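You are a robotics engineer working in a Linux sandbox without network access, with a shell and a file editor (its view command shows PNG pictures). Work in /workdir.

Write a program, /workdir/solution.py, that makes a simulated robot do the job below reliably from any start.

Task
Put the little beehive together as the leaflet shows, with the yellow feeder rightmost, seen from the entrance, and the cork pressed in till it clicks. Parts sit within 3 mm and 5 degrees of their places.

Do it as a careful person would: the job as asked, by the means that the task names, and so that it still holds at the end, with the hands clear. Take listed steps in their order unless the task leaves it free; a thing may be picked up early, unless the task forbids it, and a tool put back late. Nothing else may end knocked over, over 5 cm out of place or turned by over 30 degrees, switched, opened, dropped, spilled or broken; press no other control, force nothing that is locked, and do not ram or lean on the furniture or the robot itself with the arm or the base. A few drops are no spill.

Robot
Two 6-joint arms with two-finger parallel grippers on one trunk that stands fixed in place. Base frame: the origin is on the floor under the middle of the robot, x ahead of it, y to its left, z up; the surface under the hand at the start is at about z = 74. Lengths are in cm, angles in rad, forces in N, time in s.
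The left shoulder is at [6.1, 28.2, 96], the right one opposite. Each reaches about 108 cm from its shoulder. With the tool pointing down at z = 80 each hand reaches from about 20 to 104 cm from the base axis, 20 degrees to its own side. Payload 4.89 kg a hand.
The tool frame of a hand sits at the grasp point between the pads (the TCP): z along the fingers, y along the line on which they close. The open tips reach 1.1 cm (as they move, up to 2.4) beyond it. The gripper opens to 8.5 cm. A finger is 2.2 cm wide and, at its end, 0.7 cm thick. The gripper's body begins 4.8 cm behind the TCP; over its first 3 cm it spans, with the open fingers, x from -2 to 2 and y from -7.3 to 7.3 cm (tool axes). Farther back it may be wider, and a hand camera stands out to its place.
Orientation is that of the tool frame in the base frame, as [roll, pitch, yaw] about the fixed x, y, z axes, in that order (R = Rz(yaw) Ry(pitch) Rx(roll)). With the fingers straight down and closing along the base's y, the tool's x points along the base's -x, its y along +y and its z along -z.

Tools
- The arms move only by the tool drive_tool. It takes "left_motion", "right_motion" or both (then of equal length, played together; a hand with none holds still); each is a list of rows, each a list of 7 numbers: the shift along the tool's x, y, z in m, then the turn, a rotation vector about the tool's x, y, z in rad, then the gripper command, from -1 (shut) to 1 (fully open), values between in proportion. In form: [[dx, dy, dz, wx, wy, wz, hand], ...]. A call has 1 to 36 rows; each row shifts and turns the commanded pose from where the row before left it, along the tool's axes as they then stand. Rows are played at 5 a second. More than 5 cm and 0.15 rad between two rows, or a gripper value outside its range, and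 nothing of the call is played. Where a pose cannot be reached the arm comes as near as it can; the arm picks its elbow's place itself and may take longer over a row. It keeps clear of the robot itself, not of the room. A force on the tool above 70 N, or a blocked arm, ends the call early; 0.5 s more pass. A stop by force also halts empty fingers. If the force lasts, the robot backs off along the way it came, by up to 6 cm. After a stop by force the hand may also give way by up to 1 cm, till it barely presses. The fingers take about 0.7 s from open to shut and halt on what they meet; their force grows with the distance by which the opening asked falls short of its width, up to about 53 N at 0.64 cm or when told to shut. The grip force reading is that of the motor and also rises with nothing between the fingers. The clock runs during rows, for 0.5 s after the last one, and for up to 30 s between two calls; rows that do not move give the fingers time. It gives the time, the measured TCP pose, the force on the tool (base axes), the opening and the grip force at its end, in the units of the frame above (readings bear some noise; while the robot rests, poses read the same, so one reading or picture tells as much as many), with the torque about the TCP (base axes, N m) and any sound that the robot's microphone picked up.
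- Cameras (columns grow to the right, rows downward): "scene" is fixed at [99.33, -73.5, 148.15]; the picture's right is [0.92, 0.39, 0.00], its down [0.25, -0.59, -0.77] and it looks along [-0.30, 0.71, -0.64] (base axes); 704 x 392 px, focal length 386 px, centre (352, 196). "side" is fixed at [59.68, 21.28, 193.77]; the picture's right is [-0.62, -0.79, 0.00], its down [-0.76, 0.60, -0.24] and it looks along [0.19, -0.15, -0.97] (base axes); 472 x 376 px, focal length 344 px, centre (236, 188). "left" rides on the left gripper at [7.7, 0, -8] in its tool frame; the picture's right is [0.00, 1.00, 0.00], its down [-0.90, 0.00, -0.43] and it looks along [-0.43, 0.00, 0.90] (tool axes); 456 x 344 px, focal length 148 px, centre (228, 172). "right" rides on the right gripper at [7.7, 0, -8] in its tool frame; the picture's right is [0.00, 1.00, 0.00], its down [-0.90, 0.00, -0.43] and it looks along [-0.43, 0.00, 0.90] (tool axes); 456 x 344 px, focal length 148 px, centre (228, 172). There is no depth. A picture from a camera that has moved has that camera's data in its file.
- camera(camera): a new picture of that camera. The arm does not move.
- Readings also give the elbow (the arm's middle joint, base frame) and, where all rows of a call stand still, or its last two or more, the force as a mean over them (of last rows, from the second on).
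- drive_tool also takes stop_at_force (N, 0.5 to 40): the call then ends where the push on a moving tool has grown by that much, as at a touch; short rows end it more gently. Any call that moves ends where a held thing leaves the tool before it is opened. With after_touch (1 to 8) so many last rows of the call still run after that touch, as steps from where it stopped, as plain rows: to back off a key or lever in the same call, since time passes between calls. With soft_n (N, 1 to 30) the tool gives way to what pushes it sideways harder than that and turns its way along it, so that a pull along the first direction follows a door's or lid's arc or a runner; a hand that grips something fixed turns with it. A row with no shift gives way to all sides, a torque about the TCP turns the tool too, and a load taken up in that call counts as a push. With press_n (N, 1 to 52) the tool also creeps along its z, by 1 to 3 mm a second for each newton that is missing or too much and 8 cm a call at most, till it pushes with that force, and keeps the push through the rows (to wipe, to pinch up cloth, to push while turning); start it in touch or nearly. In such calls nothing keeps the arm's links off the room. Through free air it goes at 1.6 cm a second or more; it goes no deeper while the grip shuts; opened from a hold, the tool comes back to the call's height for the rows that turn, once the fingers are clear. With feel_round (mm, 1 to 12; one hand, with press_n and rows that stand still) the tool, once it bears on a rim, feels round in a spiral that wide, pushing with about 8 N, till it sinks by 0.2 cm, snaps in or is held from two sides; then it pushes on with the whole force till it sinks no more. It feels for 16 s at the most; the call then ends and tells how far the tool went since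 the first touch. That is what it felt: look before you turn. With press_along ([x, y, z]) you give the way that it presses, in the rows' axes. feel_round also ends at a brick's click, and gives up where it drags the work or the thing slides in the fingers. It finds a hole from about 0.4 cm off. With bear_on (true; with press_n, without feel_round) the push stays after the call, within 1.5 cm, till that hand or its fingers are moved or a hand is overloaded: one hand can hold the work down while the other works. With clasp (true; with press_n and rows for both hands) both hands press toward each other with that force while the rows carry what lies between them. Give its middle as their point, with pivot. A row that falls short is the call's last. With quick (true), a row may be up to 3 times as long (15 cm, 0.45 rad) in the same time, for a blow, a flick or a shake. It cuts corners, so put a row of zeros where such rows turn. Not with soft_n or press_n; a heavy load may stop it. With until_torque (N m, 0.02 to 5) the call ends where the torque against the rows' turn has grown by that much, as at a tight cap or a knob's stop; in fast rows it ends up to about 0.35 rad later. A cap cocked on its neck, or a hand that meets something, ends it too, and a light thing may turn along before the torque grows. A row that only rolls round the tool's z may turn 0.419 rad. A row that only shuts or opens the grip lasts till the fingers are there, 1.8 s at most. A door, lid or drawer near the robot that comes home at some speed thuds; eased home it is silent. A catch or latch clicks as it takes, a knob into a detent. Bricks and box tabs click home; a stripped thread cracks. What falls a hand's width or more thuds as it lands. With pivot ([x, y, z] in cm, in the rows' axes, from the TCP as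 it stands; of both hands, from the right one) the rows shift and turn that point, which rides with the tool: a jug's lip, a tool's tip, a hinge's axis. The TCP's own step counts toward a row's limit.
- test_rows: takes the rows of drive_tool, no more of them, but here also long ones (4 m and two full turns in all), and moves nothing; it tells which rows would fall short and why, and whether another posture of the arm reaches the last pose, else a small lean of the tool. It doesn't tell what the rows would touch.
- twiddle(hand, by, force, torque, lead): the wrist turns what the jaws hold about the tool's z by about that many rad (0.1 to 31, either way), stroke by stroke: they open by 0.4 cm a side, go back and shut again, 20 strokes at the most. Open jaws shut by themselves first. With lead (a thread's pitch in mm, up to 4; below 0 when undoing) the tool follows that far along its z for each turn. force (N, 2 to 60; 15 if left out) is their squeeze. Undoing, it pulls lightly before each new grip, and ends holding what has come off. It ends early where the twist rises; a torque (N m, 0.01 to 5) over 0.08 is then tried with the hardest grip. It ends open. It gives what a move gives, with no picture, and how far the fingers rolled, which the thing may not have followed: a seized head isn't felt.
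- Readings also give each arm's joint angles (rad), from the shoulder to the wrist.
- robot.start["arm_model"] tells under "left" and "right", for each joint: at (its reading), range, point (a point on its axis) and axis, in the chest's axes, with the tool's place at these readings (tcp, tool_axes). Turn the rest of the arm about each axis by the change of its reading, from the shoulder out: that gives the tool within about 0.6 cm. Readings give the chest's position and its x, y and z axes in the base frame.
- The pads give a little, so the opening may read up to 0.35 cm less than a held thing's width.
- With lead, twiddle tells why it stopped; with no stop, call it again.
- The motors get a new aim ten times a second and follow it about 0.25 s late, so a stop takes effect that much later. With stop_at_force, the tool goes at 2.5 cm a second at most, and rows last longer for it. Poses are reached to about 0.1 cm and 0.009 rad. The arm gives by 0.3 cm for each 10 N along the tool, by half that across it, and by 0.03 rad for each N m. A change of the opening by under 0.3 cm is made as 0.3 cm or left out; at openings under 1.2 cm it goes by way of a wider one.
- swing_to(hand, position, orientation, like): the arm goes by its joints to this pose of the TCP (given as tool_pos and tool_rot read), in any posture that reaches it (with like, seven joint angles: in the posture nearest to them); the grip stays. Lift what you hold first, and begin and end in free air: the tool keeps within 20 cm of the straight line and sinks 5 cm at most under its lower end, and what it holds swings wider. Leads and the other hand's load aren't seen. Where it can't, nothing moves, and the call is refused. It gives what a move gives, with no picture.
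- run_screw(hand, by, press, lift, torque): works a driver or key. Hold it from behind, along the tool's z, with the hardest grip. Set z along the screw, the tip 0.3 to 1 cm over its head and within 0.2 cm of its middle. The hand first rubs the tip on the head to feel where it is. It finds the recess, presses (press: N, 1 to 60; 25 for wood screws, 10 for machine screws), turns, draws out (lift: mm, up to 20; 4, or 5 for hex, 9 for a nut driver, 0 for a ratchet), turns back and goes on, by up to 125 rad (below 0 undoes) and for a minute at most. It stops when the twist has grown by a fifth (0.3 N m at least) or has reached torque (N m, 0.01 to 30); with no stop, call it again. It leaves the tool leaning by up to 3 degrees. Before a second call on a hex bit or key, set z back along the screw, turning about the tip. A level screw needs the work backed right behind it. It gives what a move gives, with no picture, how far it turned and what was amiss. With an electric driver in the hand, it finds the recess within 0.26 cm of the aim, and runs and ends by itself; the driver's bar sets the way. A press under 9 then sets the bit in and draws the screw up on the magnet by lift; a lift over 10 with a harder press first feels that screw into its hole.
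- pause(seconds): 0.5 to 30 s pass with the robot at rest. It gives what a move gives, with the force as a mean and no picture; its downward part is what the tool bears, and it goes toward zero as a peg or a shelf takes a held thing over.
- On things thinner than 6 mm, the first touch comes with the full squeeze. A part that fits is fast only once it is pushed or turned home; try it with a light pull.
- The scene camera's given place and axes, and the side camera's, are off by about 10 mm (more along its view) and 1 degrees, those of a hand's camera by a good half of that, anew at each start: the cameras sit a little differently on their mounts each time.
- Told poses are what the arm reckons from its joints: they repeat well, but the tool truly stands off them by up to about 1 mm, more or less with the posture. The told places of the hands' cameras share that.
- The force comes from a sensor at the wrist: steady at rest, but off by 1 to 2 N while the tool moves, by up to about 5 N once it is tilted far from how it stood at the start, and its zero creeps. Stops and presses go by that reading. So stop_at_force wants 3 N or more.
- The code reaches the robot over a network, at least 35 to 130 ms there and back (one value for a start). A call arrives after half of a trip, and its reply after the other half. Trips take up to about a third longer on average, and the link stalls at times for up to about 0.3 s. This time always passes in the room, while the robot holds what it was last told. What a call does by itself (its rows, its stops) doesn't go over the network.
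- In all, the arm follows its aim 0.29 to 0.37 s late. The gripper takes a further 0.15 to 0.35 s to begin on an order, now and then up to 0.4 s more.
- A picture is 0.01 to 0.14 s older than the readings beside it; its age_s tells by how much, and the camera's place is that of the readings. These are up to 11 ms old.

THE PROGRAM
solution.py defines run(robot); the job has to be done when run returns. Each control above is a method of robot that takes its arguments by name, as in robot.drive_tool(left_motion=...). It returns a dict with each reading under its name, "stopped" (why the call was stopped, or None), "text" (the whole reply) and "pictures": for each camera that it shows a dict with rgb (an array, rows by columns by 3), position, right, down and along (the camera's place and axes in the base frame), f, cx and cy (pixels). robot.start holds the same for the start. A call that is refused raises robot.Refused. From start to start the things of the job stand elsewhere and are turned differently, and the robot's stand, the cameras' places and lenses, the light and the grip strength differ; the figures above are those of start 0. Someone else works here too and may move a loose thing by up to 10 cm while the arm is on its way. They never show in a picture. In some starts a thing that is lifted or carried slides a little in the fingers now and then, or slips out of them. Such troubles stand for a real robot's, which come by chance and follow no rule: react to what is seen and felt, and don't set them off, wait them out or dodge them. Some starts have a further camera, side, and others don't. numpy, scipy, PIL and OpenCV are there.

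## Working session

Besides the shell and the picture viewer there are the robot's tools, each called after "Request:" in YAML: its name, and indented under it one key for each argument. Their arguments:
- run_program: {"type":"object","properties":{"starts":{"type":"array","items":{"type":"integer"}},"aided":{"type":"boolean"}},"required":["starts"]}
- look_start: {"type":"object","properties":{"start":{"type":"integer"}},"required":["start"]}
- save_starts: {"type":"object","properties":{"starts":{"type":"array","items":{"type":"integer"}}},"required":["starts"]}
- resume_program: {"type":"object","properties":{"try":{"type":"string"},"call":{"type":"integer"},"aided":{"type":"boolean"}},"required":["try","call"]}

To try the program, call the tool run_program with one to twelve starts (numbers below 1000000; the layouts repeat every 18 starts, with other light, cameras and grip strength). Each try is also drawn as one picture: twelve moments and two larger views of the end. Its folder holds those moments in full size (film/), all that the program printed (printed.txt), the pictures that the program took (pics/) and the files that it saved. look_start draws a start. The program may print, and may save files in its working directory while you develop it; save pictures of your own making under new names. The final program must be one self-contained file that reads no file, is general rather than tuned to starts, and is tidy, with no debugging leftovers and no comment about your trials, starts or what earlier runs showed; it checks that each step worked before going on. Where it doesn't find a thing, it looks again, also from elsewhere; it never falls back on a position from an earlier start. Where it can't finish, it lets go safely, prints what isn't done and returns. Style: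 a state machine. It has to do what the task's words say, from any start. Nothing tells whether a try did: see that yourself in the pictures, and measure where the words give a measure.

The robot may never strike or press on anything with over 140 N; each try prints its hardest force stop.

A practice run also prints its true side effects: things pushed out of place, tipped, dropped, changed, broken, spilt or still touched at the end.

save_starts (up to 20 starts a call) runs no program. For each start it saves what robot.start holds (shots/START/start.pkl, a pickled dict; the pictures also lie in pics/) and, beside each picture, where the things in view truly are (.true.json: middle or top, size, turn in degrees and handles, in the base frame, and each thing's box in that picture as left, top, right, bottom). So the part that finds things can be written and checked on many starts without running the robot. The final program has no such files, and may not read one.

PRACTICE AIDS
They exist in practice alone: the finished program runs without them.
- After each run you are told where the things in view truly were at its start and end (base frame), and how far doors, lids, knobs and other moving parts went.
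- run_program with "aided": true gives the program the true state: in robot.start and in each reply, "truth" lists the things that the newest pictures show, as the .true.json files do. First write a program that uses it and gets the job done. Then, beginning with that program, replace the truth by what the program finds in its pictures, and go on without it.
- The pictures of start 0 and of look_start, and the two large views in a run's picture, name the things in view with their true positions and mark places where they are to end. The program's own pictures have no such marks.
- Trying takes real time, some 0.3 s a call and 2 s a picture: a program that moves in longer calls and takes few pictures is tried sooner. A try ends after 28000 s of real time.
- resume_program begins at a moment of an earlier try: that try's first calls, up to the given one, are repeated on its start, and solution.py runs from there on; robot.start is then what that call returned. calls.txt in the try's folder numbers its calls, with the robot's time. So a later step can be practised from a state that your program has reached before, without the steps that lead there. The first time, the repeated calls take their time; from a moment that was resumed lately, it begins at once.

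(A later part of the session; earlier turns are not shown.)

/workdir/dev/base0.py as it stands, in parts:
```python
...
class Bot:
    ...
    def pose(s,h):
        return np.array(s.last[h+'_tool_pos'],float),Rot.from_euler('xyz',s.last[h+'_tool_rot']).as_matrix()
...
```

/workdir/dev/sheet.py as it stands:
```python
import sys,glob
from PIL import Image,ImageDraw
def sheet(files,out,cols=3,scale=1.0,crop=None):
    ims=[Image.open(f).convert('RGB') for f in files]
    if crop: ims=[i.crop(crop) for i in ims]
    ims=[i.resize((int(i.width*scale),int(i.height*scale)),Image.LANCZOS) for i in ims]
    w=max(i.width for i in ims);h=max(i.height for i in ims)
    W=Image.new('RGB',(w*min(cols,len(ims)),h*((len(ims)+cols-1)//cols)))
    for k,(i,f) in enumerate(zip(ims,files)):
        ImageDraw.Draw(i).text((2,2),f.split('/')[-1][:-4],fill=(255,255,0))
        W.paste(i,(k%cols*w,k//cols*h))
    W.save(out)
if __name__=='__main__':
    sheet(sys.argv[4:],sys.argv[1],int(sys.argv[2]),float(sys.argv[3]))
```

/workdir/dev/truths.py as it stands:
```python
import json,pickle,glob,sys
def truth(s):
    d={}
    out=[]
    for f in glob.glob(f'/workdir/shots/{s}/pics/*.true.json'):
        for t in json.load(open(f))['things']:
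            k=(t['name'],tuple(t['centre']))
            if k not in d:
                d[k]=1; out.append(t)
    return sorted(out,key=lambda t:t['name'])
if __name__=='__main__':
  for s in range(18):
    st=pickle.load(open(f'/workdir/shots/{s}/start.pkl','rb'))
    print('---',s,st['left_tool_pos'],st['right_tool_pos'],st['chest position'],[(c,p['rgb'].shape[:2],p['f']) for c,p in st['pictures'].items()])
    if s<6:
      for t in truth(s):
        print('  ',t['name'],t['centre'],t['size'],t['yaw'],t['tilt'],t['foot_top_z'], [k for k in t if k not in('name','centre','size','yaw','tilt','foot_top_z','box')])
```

View /workdir/dev/a.png

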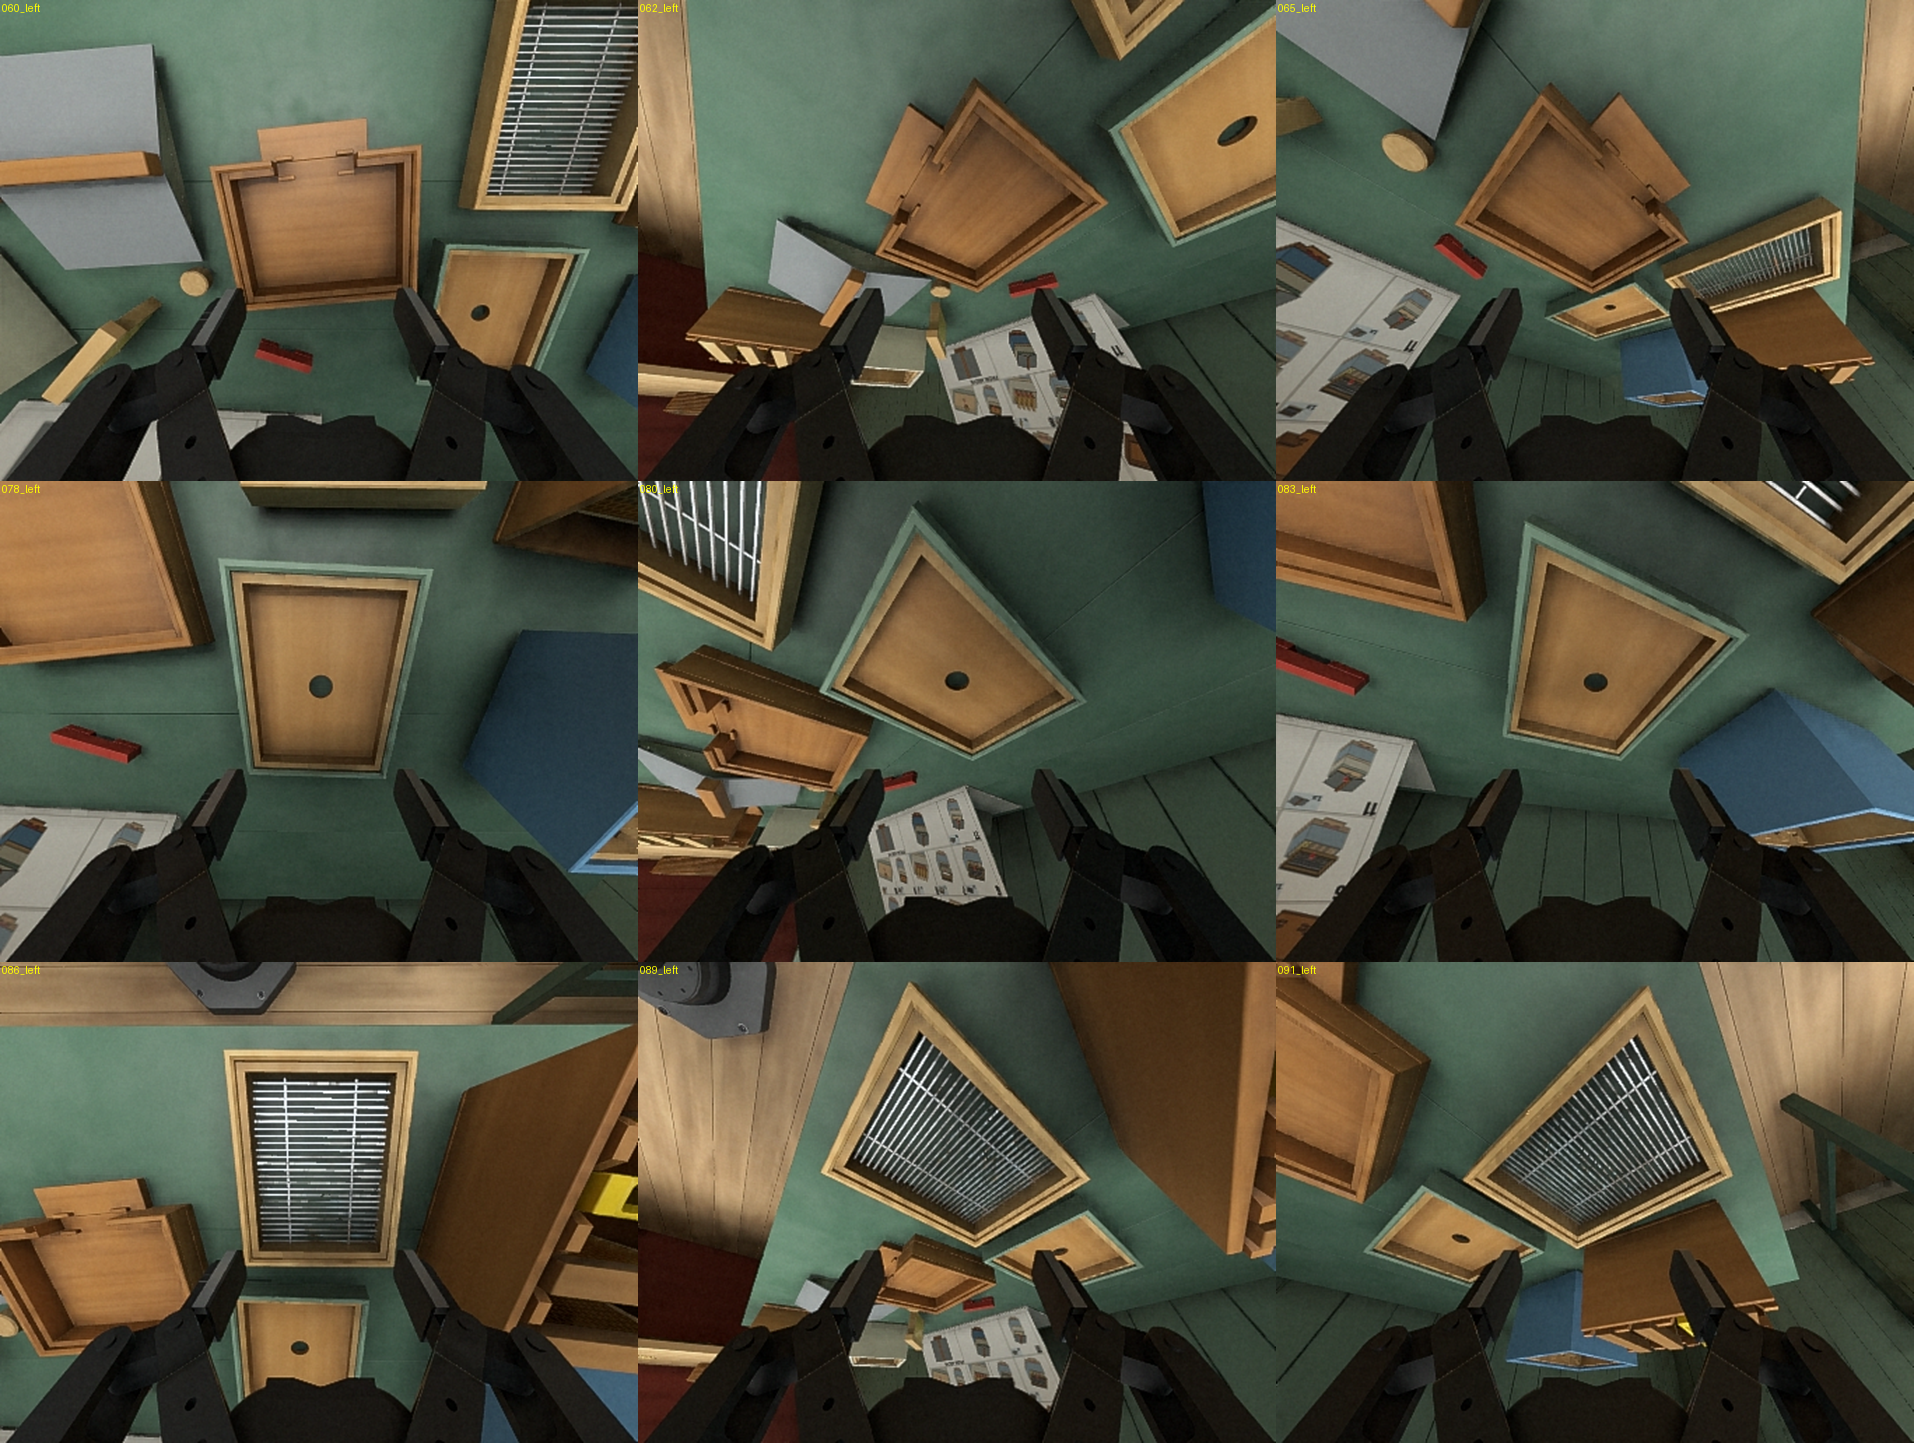

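View /workdir/dev/b.png

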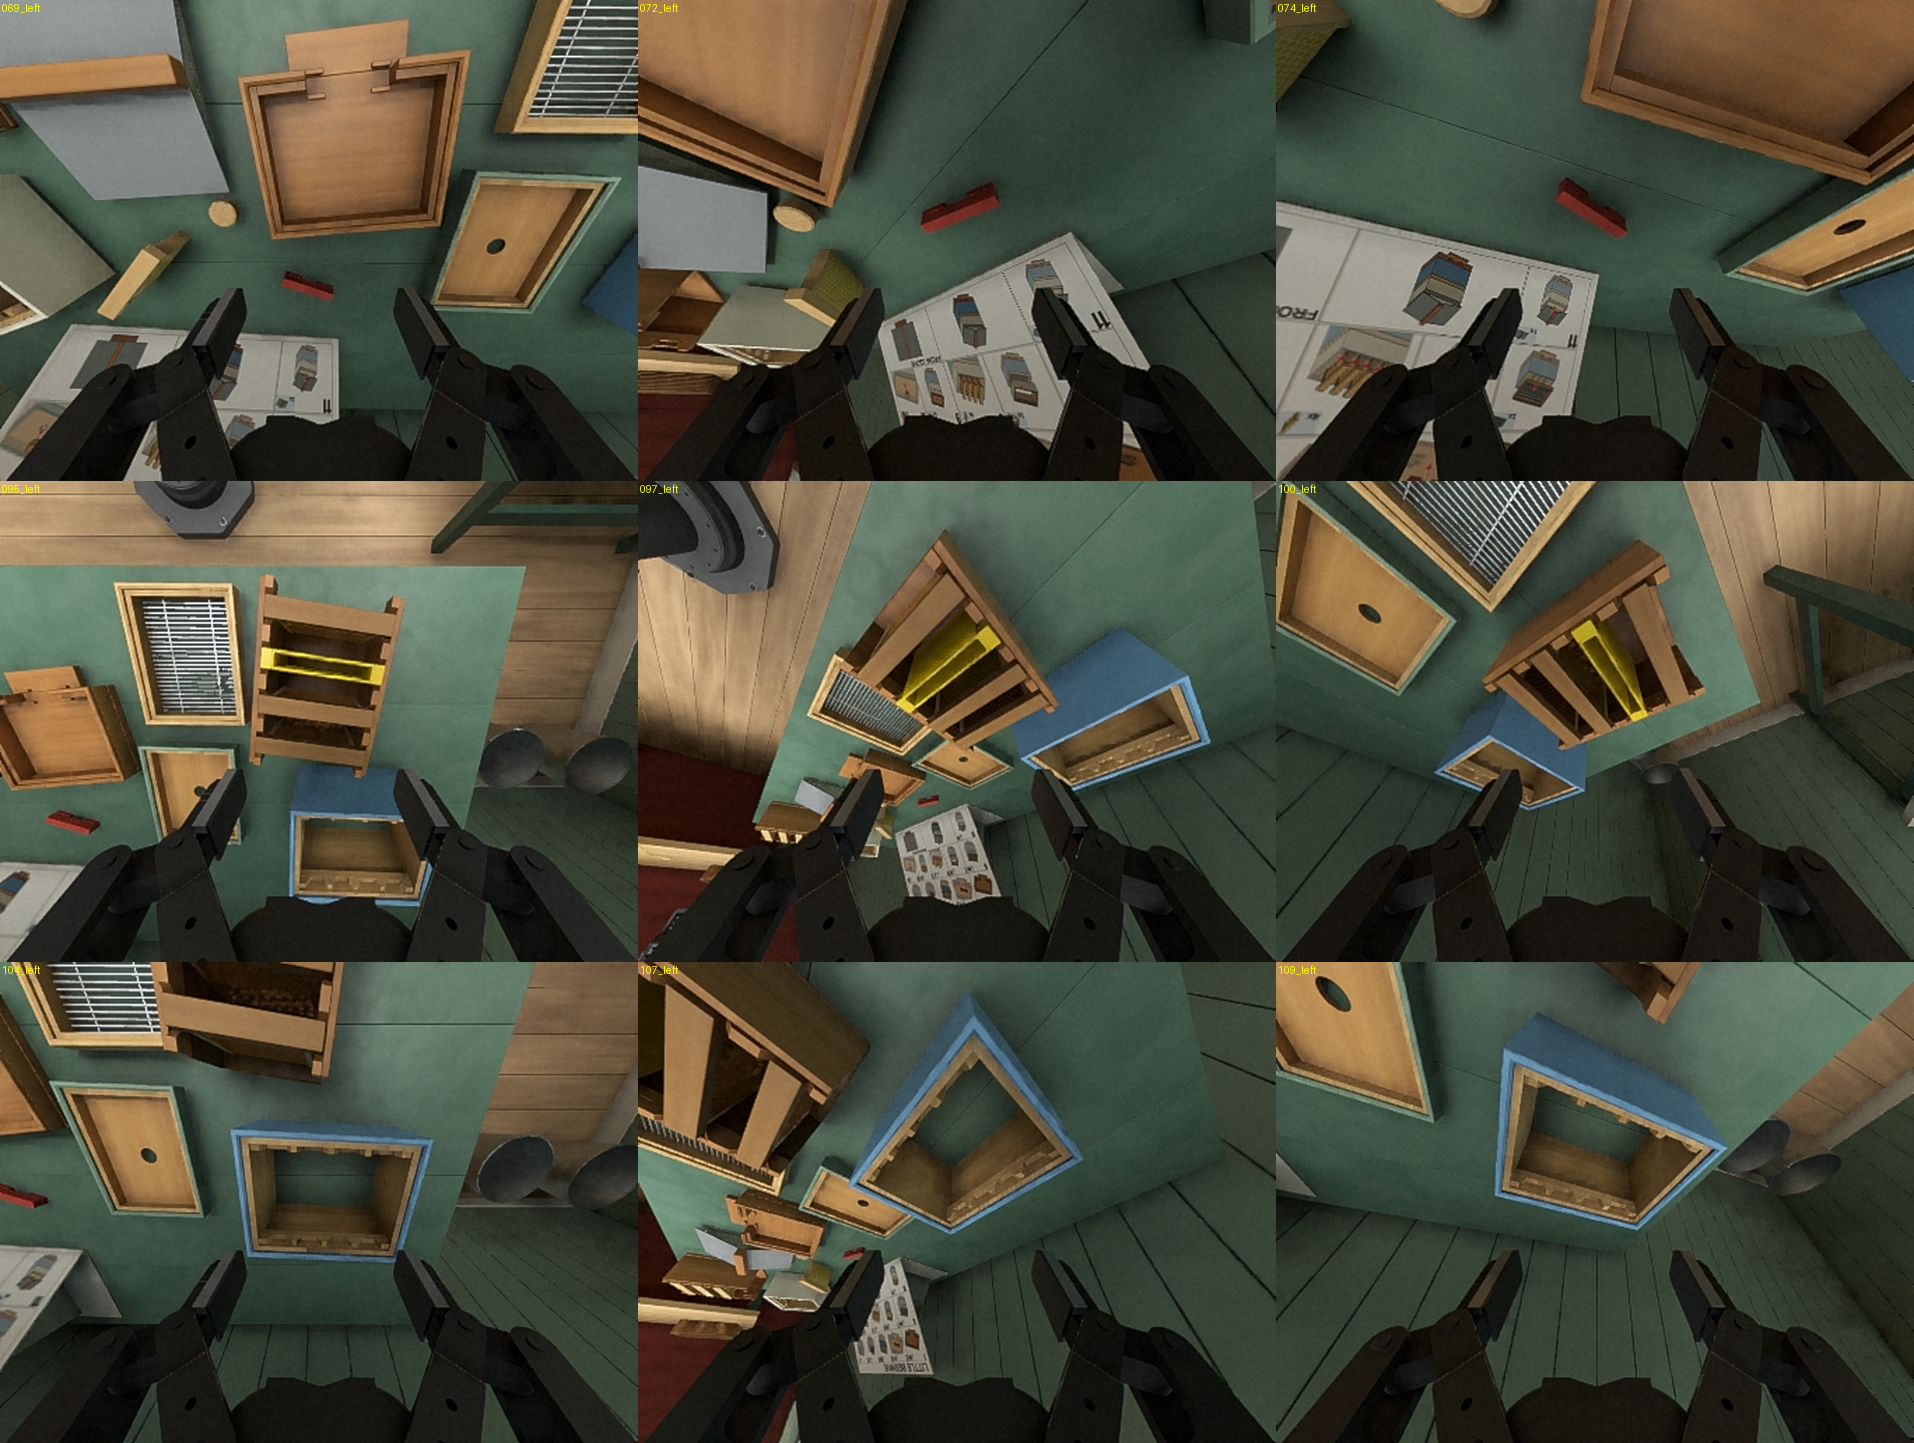

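View /workdir/dev/c.png

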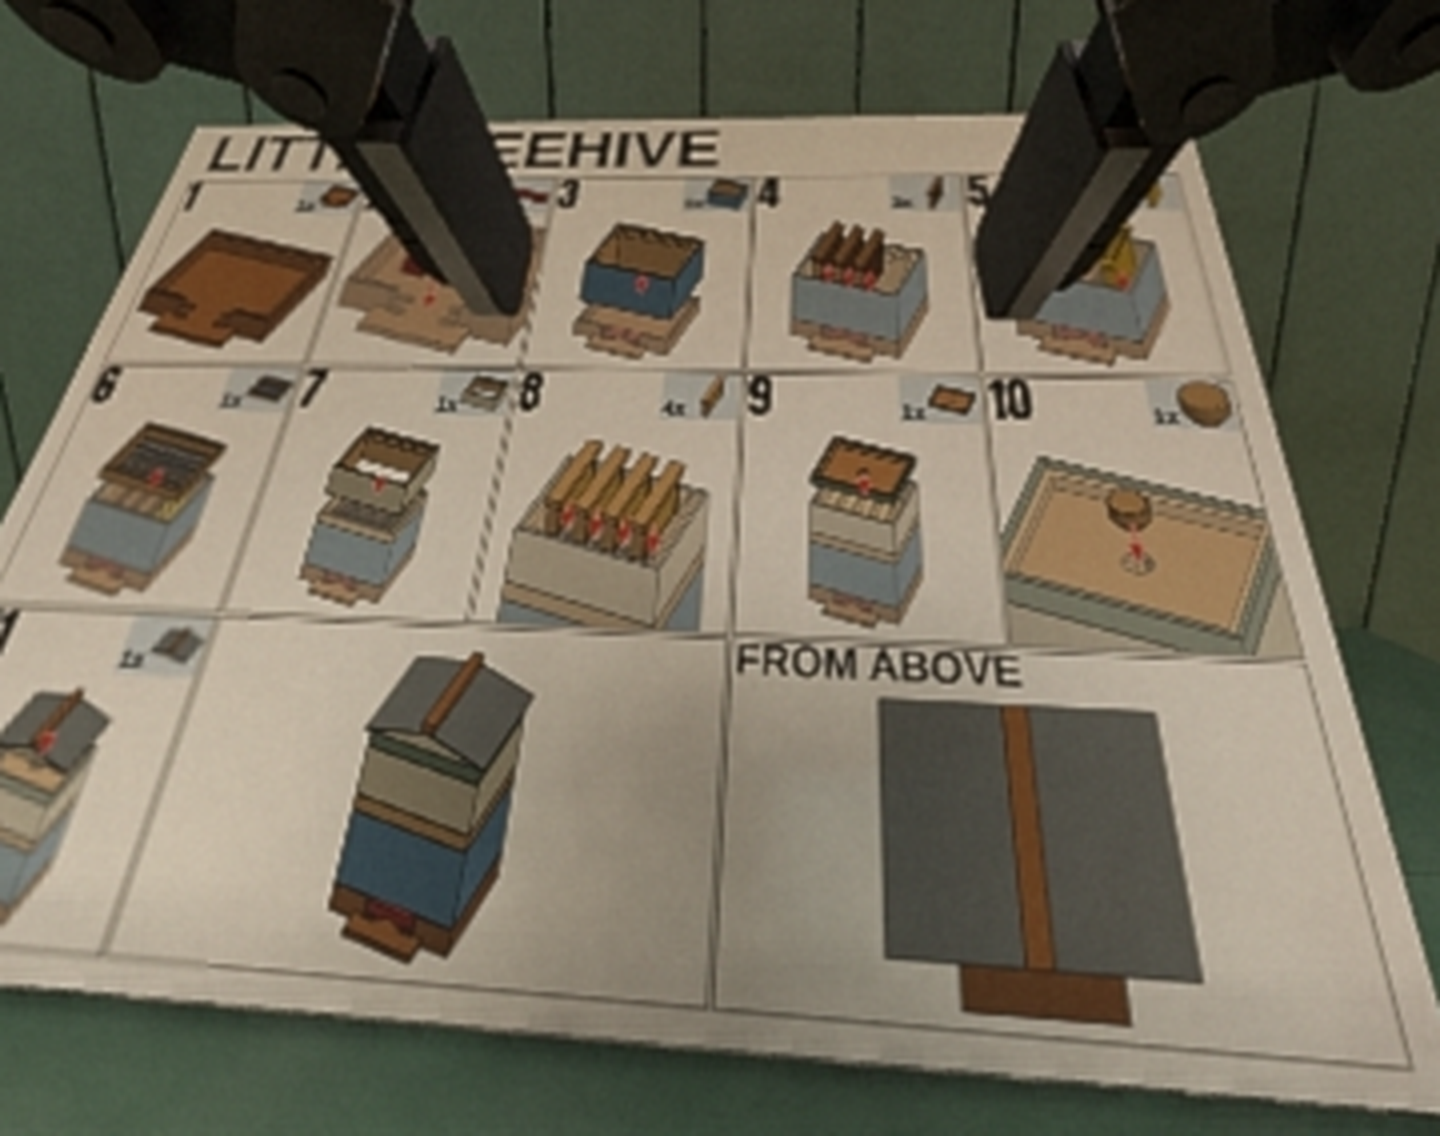

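```bash
cd /workdir
cat > dev/ba.py <<'E'
import numpy as np,cv2,json,glob,sys,itertools
from scipy.spatial.transform import Rotation as Rot
from scipy.optimize import least_squares
def load(f):
    c=json.load(open(f[:-4]+'.json')); c['img']=cv2.imread(f)
    R=np.array([c['right'],c['down'],c['along']]).T; u,_,v=np.linalg.svd(R); c['R']=u@v; c['t']=np.array(c['position']); c['name']=f
    return c
def corr(c,x): return c['R']@Rot.from_rotvec(x[3:6]).as_matrix(), c['t']+c['R']@x[:3]
def calib(files):
    C=[load(f) for f in files]
    med=np.median([cv2.cvtColor(c['img'],6) for c in C],0); sd=np.percentile([cv2.cvtColor(c['img'],6) for c in C],80,axis=0)
    mask=(sd<48).astype(np.uint8); mask[:180]=0; mask=255-255*cv2.dilate(mask,np.ones((11,11)))
    sift=cv2.SIFT_create(contrastThreshold=0.012,enable_precise_upscale=True)
    for c in C:
        k,d=sift.detectAndCompute(cv2.cvtColor(c['img'],6),mask); c['k']=np.array([p.pt for p in k]); c['d']=np.sqrt(d/d.sum(1,keepdims=True))
    M=[]
    for i,j in itertools.combinations(range(len(C)),2):
        if np.linalg.norm(C[i]['t']-C[j]['t'])<2: continue
        m=cv2.BFMatcher().knnMatch(C[i]['d'],C[j]['d'],k=2)
        M+=[(i,j,*C[i]['k'][a.queryIdx],*C[j]['k'][a.trainIdx]) for a,b in m if a.distance<0.72*b.distance]
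    M=np.array(M);I=M[:,0].astype(int);J=M[:,1].astype(int)
    def res(x):
        P=[corr(c,x) for c in C];R=np.array([p[0] for p in P]);T=np.array([p[1] for p in P])
        def ray(ix,uv):
            n=(uv-[227.5,171.5])/(147.5*(1+x[6])); n=n*(1+x[7]*(n**2).sum(1,keepdims=True))
            v=np.einsum('nij,nj->ni',R[ix],np.c_[n,np.ones(len(n))]);return v/np.linalg.norm(v,axis=1,keepdims=True)
        a=ray(I,M[:,2:4]);b=ray(J,M[:,4:6]);t=T[J]-T[I];t/=np.linalg.norm(t,axis=1,keepdims=True)
        return 147.5*(np.cross(t,a)*b).sum(1)/np.sqrt((np.cross(t,a)**2).sum(1)+(np.cross(t,b)**2).sum(1))
    x=np.zeros(8)
    for s in (3,1,0.4): x=least_squares(res,x,loss='cauchy',f_scale=s,x_scale=[1,1,1,.02,.02,.02,.01,.01]).x
    r=res(x); print(len(M),(abs(r)<1).sum(),np.median(abs(r)),np.round(x,4)); return x
if __name__=='__main__':
    for h in('left','right'): calib(sorted(glob.glob(f'{sys.argv[1]}/pics/*_{h}.png')))
E
python3 dev/ba.py runs/004_start0
```

```text
1797 483 9.346971751466366 [ 1.1000e-01 -1.9037e+00 -2.1487e+00 -3.7200e-02 -8.7000e-03 -3.0000e-04
  8.4300e-02 -3.4000e-03]
2502 1392 0.43566133296758736 [-1.950e-02 -1.115e-01  3.866e-01  3.300e-03  3.800e-03 -1.190e-02
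 -1.000e-04 -9.000e-04]
```

```bash
cd /workdir; python3 - <<'E'
s=open('dev/ba.py').read()
s=s.replace("for s in (3,1,0.4): x=least_squares(res,x,loss='cauchy',f_scale=s,x_scale=[1,1,1,.02,.02,.02,.01,.01]).x",
"""k=abs(res(x))<6; M=M[k];I=I[k];J=J[k]
    for s in (2,1,0.4): x=np.r_[least_squares(lambda y:res(np.r_[y,0,0]),x[:6],loss='cauchy',f_scale=s,x_scale=[1,1,1,.02,.02,.02]).x,0,0]""")
open('dev/ba.py','w').write(s)
E
python3 dev/ba.py runs/004_start0
cat > dev/rect.py <<'E'
import numpy as np,cv2,sys
from ba import *
CAL={'left':None,'right':None}
def rectify(f,x,centre,yaw,z,ext,ppc=50,grid=True):
    """top view of plane z in the part's axes; ext=(x0,x1,y0,y1)"""
    c=load(f);R,t=corr(c,x)
    xs=np.arange(ext[0],ext[1],1/ppc);ys=np.arange(ext[3],ext[2],-1/ppc)
    X,Y=np.meshgrid(xs,ys);a=np.radians(yaw)
    P=np.stack([centre[0]+X*np.cos(a)-Y*np.sin(a),centre[1]+X*np.sin(a)+Y*np.cos(a),0*X+z],-1)
    q=(P-t)@R;u=147.5*q[...,0]/q[...,2]+227.5;v=147.5*q[...,1]/q[...,2]+171.5
    im=cv2.remap(c['img'],u.astype('f4'),v.astype('f4'),cv2.INTER_CUBIC)
    im=np.clip(im*(235/np.percentile(im,99.5)),0,255).astype('u1')
    for gx in range(int(np.ceil(ext[0])),int(ext[1])+1):
        px=int(round((gx-ext[0])*ppc));cv2.putText(im,str(gx),(px+2,12),0,0.4,(0,255,255))
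        for gy in range(int(np.ceil(ext[2])),int(ext[3])+1):
            py=int(round((ext[3]-gy)*ppc));cv2.circle(im,(px,py),1,(255,0,255),-1);cv2.putText(im,str(gy),(2,py-2),0,0.4,(0,255,255))
    return im
E
```

```text
766 544 0.2869271682043766 [-3.800e-03 -3.741e-01 -1.200e-01 -4.800e-03 -3.600e-03 -1.000e-04
  0.000e+00  0.000e+00]
1632 1392 0.1757751332918832 [-0.0117 -0.0934  0.3919  0.0034  0.0035 -0.012   0.      0.    ]
```

```bash
cd /workdir/dev; python3 - <<'E'
from rect import *
L=np.array([-0.004,-0.374,-0.12,-0.0048,-0.0036,-0.0001]);R=np.array([-0.0117,-0.0934,0.3919,0.0034,0.0035,-0.012])
P='../runs/004_start0/pics/'
e=(-10,10,-8,8)
a=rectify(P+'078_left.png',L,(93.3,28.4),-2,77,e,45)
b=rectify(P+'015_right.png',R,(94.8,-31.6),112,82.4,e,45)
c=rectify(P+'069_left.png',L,(81.9,9.7),-85,74.8,(-10,10,-9,7),45)
d=rectify(P+'021_right.png',R,(73.3,-31.45),12,82.2,e,45)
cv2.imwrite('a.png',np.vstack([np.hstack([a,b]),np.hstack([c,d])]))
E
```

```text
(no output)
```

View /workdir/dev/a.png

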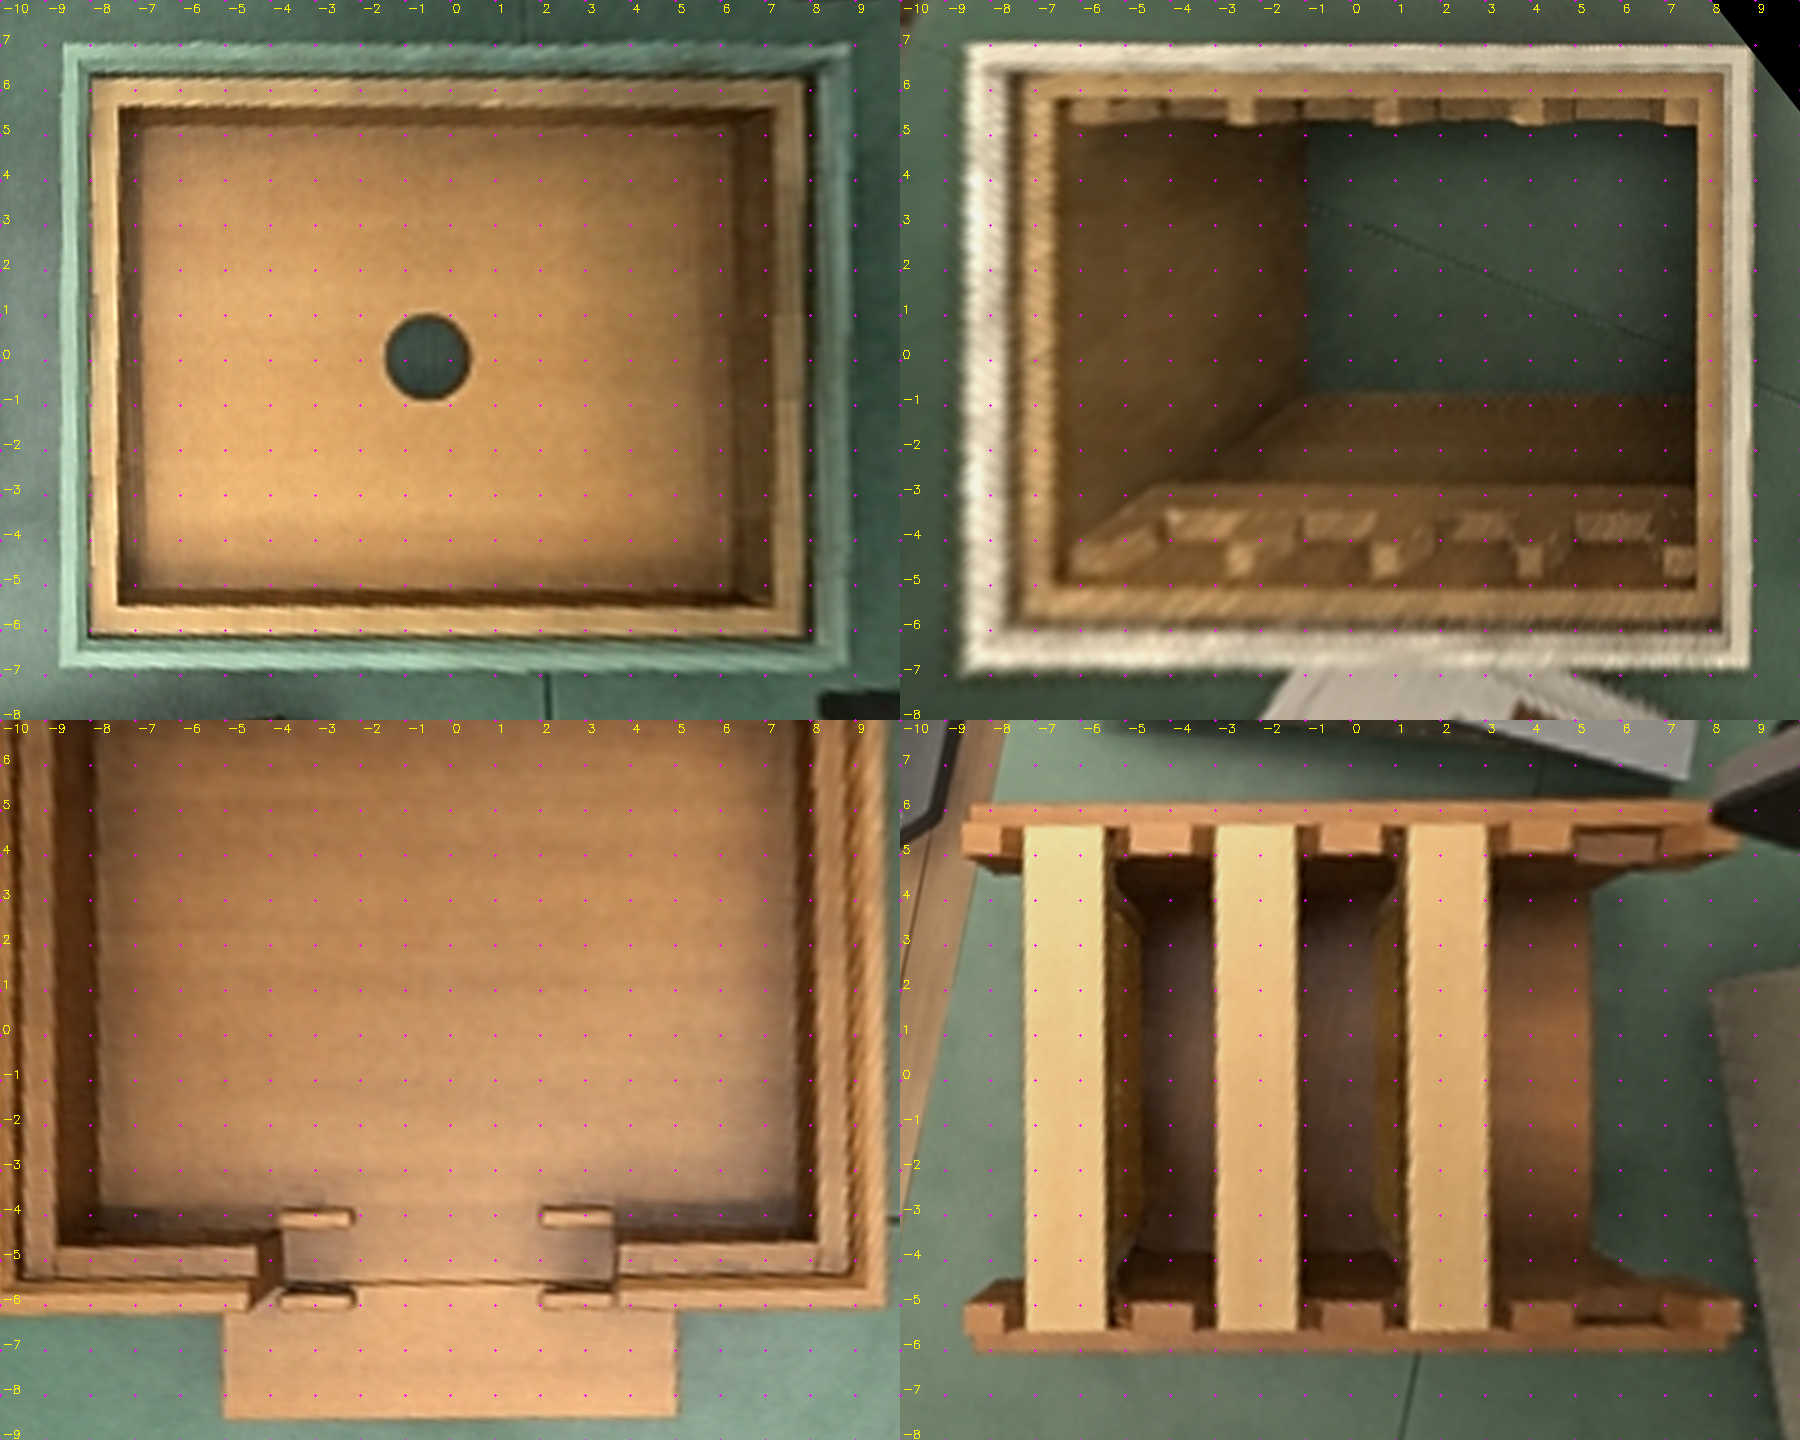

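```bash
cd /workdir; cat > dev/base1.py <<'E'
import numpy as np, time, pickle
from scipy.spatial.transform import Rotation as Rot
CAM=np.array([7.7,0,-8.0]); LOOK=np.array([-0.431,0,0.902])
def down(yaw_deg=0.0, pitch_deg=0.0, roll=0):
    R0=np.diag([-1.,1.,-1.])
    return Rot.from_euler('z',yaw_deg,degrees=True).as_matrix()@Rot.from_euler('y',-pitch_deg,degrees=True).as_matrix()@Rot.from_euler('x',roll,degrees=True).as_matrix()@R0
class Bot:
    def __init__(s,robot):
        s.r=robot; s.last=robot.start; s.grip={'left':1.0,'right':1.0}; s.log=[]; s.n=0
    def call(s,name,tag='',**kw):
        r=getattr(s.r,name)(**kw); s.n+=1
        if name!='camera': s.last=r
        s.log.append(dict(n=s.n,name=name,tag=tag,kw=kw,state={k:v for k,v in s.last.items() if k not in('pictures','arm_model')},truth=r.get('truth')))
        return r
    def save(s): pickle.dump(s.log,open('log.pkl','wb'))
    def pic(s,h,tag=''):
        r=s.call('camera',tag,camera=h); print('pic',s.n,h,tag); return r
    def pose(s,h):
        return np.array(s.last[h+'_tool_pos'],float),Rot.from_euler('xyz',s.last[h+'_tool_rot']).as_matrix()
    def rows(s,h,p,R,step=4.5,astep=0.14):
        p0,R0=s.pose(h); p=np.array(p,float)
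        rv=Rot.from_matrix(R0.T@R).as_rotvec()
        n=int(max(1,np.ceil(np.linalg.norm(p-p0)/step),np.ceil(np.linalg.norm(rv)/astep)))
        rows=[];Rc=R0
        for i in range(n):
            rows.append([*map(float,Rc.T@(p-p0)/n/100),*map(float,rv/n),s.grip[h]])
            Rc=Rc@Rot.from_rotvec(rv/n).as_matrix()
        return rows
    def move(s,h,p,R=None,w=None,step=4.5,extra=1,**kw):
        if R is None: R=s.pose(h)[1]
        if w is not None: s.grip[h]=w/4.25-1
        rows=s.rows(h,p,R,step)+[[0,0,0,0,0,0,s.grip[h]]]*extra
        while rows:
            s.call('drive_tool',**{h+'_motion':rows[:36]},**kw); rows=rows[36:]
            if s.last['stopped']: break
        pp,RR=s.pose(h)
        if s.last['stopped'] or np.linalg.norm(pp-p)>0.4: print(h,'->',np.round(p,2),'got',pp,s.last['stopped'],'F',s.last[h+'_wrist_force'])
        return s.last
    def width(s,h,w):
        s.grip[h]=w/4.25-1
        s.call('drive_tool',**{h+'_motion':[[0,0,0,0,0,0,s.grip[h]]]*2})
        print(h,'width',w,s.last[h+'_width'],s.last[h+'_grasp_force'])
    def lookat(s,h,target,dist,yaw,pitch,off=0,tag=''):
        R=down(yaw,pitch)
        look=Rot.from_euler('y',off,degrees=True).as_matrix()@LOOK
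        s.move(h,np.array(target)-R@look*dist-R@CAM,R); return s.pic(h,tag)
E
cat dev/base1.py > solution.py; cat >> solution.py <<'E'
def loc(c,yaw,x,y,z):
    a=np.radians(yaw); return np.array([c[0]+x*np.cos(a)-y*np.sin(a),c[1]+x*np.sin(a)+y*np.cos(a),z])
def show(b,h,p,yaw,pitch,w,tag,turns):
    o='left' if h=='right' else 'right'; sg=1 if h=='left' else -1
    R=down(yaw,pitch)
    b.move(h,b.pose(h)[0]*[1,1,0]+[0,0,100],w=w)
    b.move(h,[p[0],p[1],p[2]+8],R); b.move(h,p,R,step=2,stop_at_force=8); b.pic(h,tag+' pre')
    b.width(h,0); b.move(h,p+[0,0,3],R,step=1); b.move(h,[p[0]-3,p[1],100],R); b.pic(h,tag+' held')
    print('F',b.last[h+'_wrist_force'],b.last[h+'_torque'],b.last[h+'_width'])
    for q,ang in turns:
        b.move(h,q,down(*ang)); b.pic(o,tag+' shown')
    b.move(h,[p[0]-3,p[1],100],R); b.move(h,p+[0,0,3],R); b.move(h,p+[0,0,0.05],R,step=1,stop_at_force=8); b.width(h,w); b.move(h,p+[0,0,8],R)
def run(robot):
    b=Bot(robot)
    try:
        b.move('left',[66,10,85],down())
        for w in (8.5,6,4,2,0):
            b.width('left',w); b.move('left',[66,10,78],down()); b.move('left',[66,10,74],down(),step=0.3,stop_at_force=3); b.move('left',[66,10,79]); b.pic('left',f'w{w}')
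        b.width('left',8.5)
        b.move('left',[80,10,86],down())
        b.lookat('left',[76.5,9.3,75],11.5,0,-5,25,'slot')
        b.lookat('left',[76.5,12,75],11.5,30,20,25,'slot')
        b.move('left',[70,30,100],down())
        b.move('right',[80,-31,95],down())
        b.lookat('right',[94.8,-31.6,82],14,22,20,20,'sbox')
        b.lookat('right',[94.8,-31.6,82],14,-10,30,15,'sbox')
        b.move('right',[80,-31,95],down())
        b.move('right',[60,-12,100],down(90,60))
        show(b,'left',loc((72.3,30.8),0,0,6.35,77.9),0,0,4,'excl',[([62,10,104],(0,0,-20)),([62,10,104],(0,0,-55))])
        show(b,'left',loc((93.3,28.4),-2,0,6.35,77.9),-2,10,4,'cover',[([62,10,104],(0,0,-20)),([62,10,104],(0,0,-55))])
        show(b,'left',loc((68.6,49.2),-8,0,0,86.3),-98,0,3.5,'dframe',[([62,0,106],(0,0,0)),([62,0,106],(-70,0,0))])
        show(b,'left',loc((72.9,48.6),-8,0,0,86.3),-98,0,3.5,'feeder',[([62,0,106],(0,0,0)),([62,0,106],(-70,0,0))])
        show(b,'left',loc((99.5,5.3),68,0,0,77.2),-112+180-90+90-90+90-90-0+90,0,3.5,'x',[]) if 0 else None
        b.move('left',[65,35,100],down())
        b.move('right',[65,-30,100],down())
        b.move('left',[60,12,100],down(-90,60))
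        show(b,'right',loc((94.8,-31.6),112,-8.15,0,82.5),22,0,4,'sbox',[([62,-14,110],(0,0,10)),([62,-14,106],(0,0,45))])
        show(b,'right',loc((71.2,-31.9),12,0,0,83.2),102,0,3.5,'sframe',[([62,0,104],(0,0,0)),([62,0,104],(70,0,0))])
        show(b,'right',loc((89,-3.9),0,0,0,77.3),0,15,5,'cork',[([62,4,104],(0,0,0)),([62,4,104],(90,0,0))])
        t=[t for t in b.pic('scene')['truth'] if t['name']=='hive roof'][0]; print(t)
        show(b,'right',loc(t['centre'],0,0,0,80.4),t['yaw']+90,0,4,'roof',[([62,-4,108],(0,0,0)),([62,-4,106],(0,0,45)),([62,-4,108],(90,0,0))])
    finally: b.save()
E
```

```text
(no output)
```

Request:
run_program:
  starts: [0]
  aided: true

```text
start 0: the program ran to its end; ended at 291 s after 182 calls; force stops 0; side effects: none; picture: runs/005_start0/film.png
truly, at the start (base frame, cm): hive floor middle [81.9, 9.7, 75.9], turned -85.0 degrees; entrance block middle [99.5, 5.3, 75.0], turned 68.0 degrees; deep hive box middle [96.0, 53.5, 79.8], turned 87.0 degrees; deep frame middle [68.6, 49.2, 80.5], turned -8.0 degrees; deep frame middle [77.2, 48.0, 80.5], turned -8.0 degrees; deep frame middle [81.4, 47.4, 80.5], turned -8.0 degrees; frame feeder middle [72.9, 48.6, 80.5], turned -8.0 degrees; queen excluder middle [72.3, 30.8, 75.5], turned 0.0 degrees; shallow hive box middle [94.8, -31.6, 78.2], turned 112.0 degrees; shallow frame middle [67.0, -32.8, 78.9], turned 12.0 degrees; shallow frame middle [71.2, -31.9, 78.9], turned 12.0 degrees; shallow frame middle [75.5, -31.0, 78.9], turned 12.0 degrees; shallow frame middle [95.6, -13.3, 77.3], turned 45.0 degrees; inner cover middle [93.3, 28.4, 75.5], turned -2.0 degrees; hive roof middle [72.4, -13.3, 76.7], turned 5.0 degrees; cork bung middle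 [89.0, -3.9, 75.1], turned 4.0 degrees
truly, at the end (base frame, cm): hive floor middle [81.9, 9.7, 75.9], turned -85.0 degrees; entrance block middle [99.5, 5.3, 75.0], turned 68.0 degrees; deep hive box middle [96.0, 53.5, 79.8], turned 87.0 degrees; deep frame middle [68.2, 47.4, 80.5], turned -8.0 degrees; deep frame middle [76.7, 46.2, 80.5], turned -8.0 degrees; deep frame middle [81.0, 45.6, 80.5], turned -8.0 degrees; frame feeder middle [72.6, 47.1, 86.0], turned -8.0 degrees; queen excluder middle [72.3, 30.8, 75.5], turned 0.0 degrees; shallow hive box middle [94.7, -31.5, 78.2], turned 112.0 degrees; shallow frame middle [67.0, -32.8, 78.9], turned 12.0 degrees; shallow frame middle [71.3, -32.0, 78.9], turned 12.0 degrees; shallow frame middle [75.5, -31.0, 78.9], turned 12.0 degrees; shallow frame middle [95.6, -13.3, 77.3], turned 45.0 degrees; inner cover middle [93.4, 28.3, 75.5], turned -2.0 degrees; hive roof middle [72.9, -10.5, 76.7], turned 1.0 degrees; cork bung middle [88.9, -3.9, 75.1], turned 16.0 degrees
F [-7.0, 5.7, 32.3]
left -> [72.9  48.6  86.35] got [72.94 48.79 90.81] stopped in row 2 (left hand): the force on the tool changed by as much as was asked; the commanded pose now lies on the row's line, as far along as the tool got F [-1.4, 2.7, 3.2]
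left width 3.5 3.48 0.0
right -> [ 97.85 -39.16  90.5 ] got [ 96.41 -38.61  90.79] None F [0.4, 0.0, 0.6]
pic 115 right sbox pre
right width 0 1.21 52.6
right -> [ 94.85 -39.16 100.  ] got [ 97.24 -39.17  87.96] None F [0.3, 0.1, -2.0]
pic 119 right sbox held
F [0.3, 0.1, -2.0] [-0.16, 0.0, -0.01] 1.21
pic 121 left sbox shown
pic 123 left sbox shown
right -> [ 94.85 -39.16 100.  ] got [ 93.56 -38.19 100.2 ] None F [0.0, 0.1, -2.2]
right width 4 4.05 0.1
right -> [ 97.85 -39.16  90.5 ] got [ 97.75 -39.15  83.56] None F [0.6, 0.4, -0.1]
right -> [ 97.75 -39.15 100.  ] got [ 97.57 -39.14  85.58] None F [0.3, 0.2, 0.4]
pic 132 right sframe pre
right width 0 1.8 52.8
pic 136 right sframe held
F [0.5, 0.2, 0.3] [-0.02, 0.09, -0.02] 1.8
pic 138 left sframe shown
pic 140 left sframe shown
right -> [ 71.2  -31.9   83.25] got [ 71.25 -31.94  83.86] stopped in row 4 (right hand): the force on the tool changed by as much as was asked; the commanded pose now lies on the row's line, as far along as the tool got F [0.3, -0.1, 1.2]
right width 3.5 3.48 0.0
pic 149 right cork pre
right width 0 2.99 52.7
pic 153 right cork held
F [-0.1, 0.4, 0.0] [-0.05, 0.0, 0.0] 2.99
pic 155 left cork shown
pic 157 left cork shown
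right width 5 4.99 0.0
pic 163 scene 
{'name': 'hive roof', 'centre': [72.4, -13.3, 76.7], 'size': [19.2, 15.2, 5.4], 'yaw': 5.0, 'tilt': 0, 'foot_top_z': [74.0, 79.4]}
right -> [ 72.4 -13.3  80.4] got [ 72.39 -13.33  81.58] stopped in row 5 (right hand): the force on the tool changed by as much as was asked; the commanded pose now lies on the row's line, as far along as the tool got F [0.2, -0.4, 1.3]
pic 167 right roof pre
right width 0 0.0 42.3
right -> [ 72.4 -13.3  83.4] got [ 72.39 -13.31  83.13] stopped in row 3 (right hand): the held thing left the tool; the commanded pose is now the measured one F [0.2, 0.1, -0.1]
pic 171 right roof held
F [0.4, -0.2, -0.2] [0.03, 0.09, 0.0] 0.0
pic 173 left roof shown
pic 175 left roof shown
pic 177 left roof shown
right -> [ 72.4  -13.3   80.45] got [ 72.44 -13.25  81.78] stopped in row 3 (right hand): the force on the tool changed by as much as was asked; the commanded pose now lies on the row's line, as far along as the tool got F [0.1, 0.2, 0.8]
right width 4 4.0 0.1
```

```bash
cd /workdir; sed 's/ (left hand): the force on the tool changed.*tool got//' runs/005_start0/printed.txt | head -62 | grep -v '^pic' | cut -c1-160; P=runs/005_start0/pics; grep shown runs/005_start0/printed.txt | awk '{printf "%03d_%s ", $2,$3}'; python3 dev/sheet.py dev/a.png 4 1.05 $(grep shown runs/005_start0/printed.txt | awk -v P=$P '{printf "%s/%03d_%s.png ",P,$2,$3}' | cut -d' ' -f1-14)
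```

```text
left width 8.5 8.51 0.1
left -> [66 10 74] got [65.96 10.05 75.12] stopped in row 12 F [-0.4, 0.1, 1.8]
left width 6 6.05 0.0
left -> [66 10 74] got [66.   10.02 75.9 ] stopped in row 10 F [-1.0, 0.3, 0.5]
left width 4 4.05 0.2
left -> [66 10 74] got [65.97  9.97 76.33] stopped in row 8 F [-0.2, 0.6, 0.7]
left width 2 2.05 0.1
left -> [66 10 74] got [66.   10.   76.46] stopped in row 8 F [0.1, 0.3, 1.1]
left width 0 0.0 38.5
left -> [66 10 74] got [66.03 10.   76.43] stopped in row 8 F [-0.2, 0.0, 0.8]
left width 8.5 8.51 0.0
left -> [72.3  37.15 77.9 ] got [72.31 37.15 82.48] stopped in row 3 F [0.1, 0.1, 0.3]
left width 0 0.0 41.4
F [-0.1, 0.4, -0.8] [-0.06, -0.04, -0.01] 0.0
left -> [72.3  37.15 77.95] got [72.38 37.12 80.07] stopped in row 2 F [-0.8, -0.7, 1.0]
left width 4 4.0 0.1
left width 0 1.21 52.7
F [-0.3, 0.1, -1.7] [0.06, -0.09, 0.0] 1.21
left width 4 4.0 0.0
left width 0 1.8 52.6
F [-0.2, 0.8, -0.6] [-0.12, -0.05, 0.0] 1.8
left width 3.5 3.52 0.1
left width 0 1.8 52.8
F [0.8, 0.0, -0.3] [-0.02, 0.1, 0.0] 1.8
left -> [72.9 48.6 89.3] got [72.89 48.81 90.82] None F [-7.0, 5.7, 32.3]
left -> [72.9  48.6  86.35] got [72.94 48.79 90.81] stopped in row 2 F [-1.4, 2.7, 3.2]
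left width 3.5 3.48 0.0
right -> [ 97.85 -39.16  90.5 ] got [ 96.41 -38.61  90.79] None F [0.4, 0.0, 0.6]
right width 0 1.21 52.6
right -> [ 94.85 -39.16 100.  ] got [ 97.24 -39.17  87.96] None F [0.3, 0.1, -2.0]
F [0.3, 0.1, -2.0] [-0.16, 0.0, -0.01] 1.21
right -> [ 94.85 -39.16 100.  ] got [ 93.56 -38.19 100.2 ] None F [0.0, 0.1, -2.2]
right width 4 4.05 0.1
050_right 052_right 067_right 069_right 084_right 086_right 101_right 103_right 121_left 123_left 138_left 140_left 155_left 157_left 173_left 175_left 177_left Traceback (most recent call last):
  File "/workdir/dev/sheet.py", line 14, in <module>
    sheet(sys.argv[4:],sys.argv[1],int(sys.argv[2]),float(sys.argv[3]))
    ~~~~~^^^^^^^^^^^^^^^^^^^^^^^^^^^^^^^^^^^^^^^^^^^^^^^^^^^^^^^^^^^^^^
  File "/workdir/dev/sheet.py", line 4, in sheet
    ims=[Image.open(f).convert('RGB') for f in files]
         ~~~~~~~~~~^^^
    fp = builtins.open(filename, "rb")
FileNotFoundError: [Errno 2] No such file or directory: 'runs/005_start0/pics/050_right.png'
```

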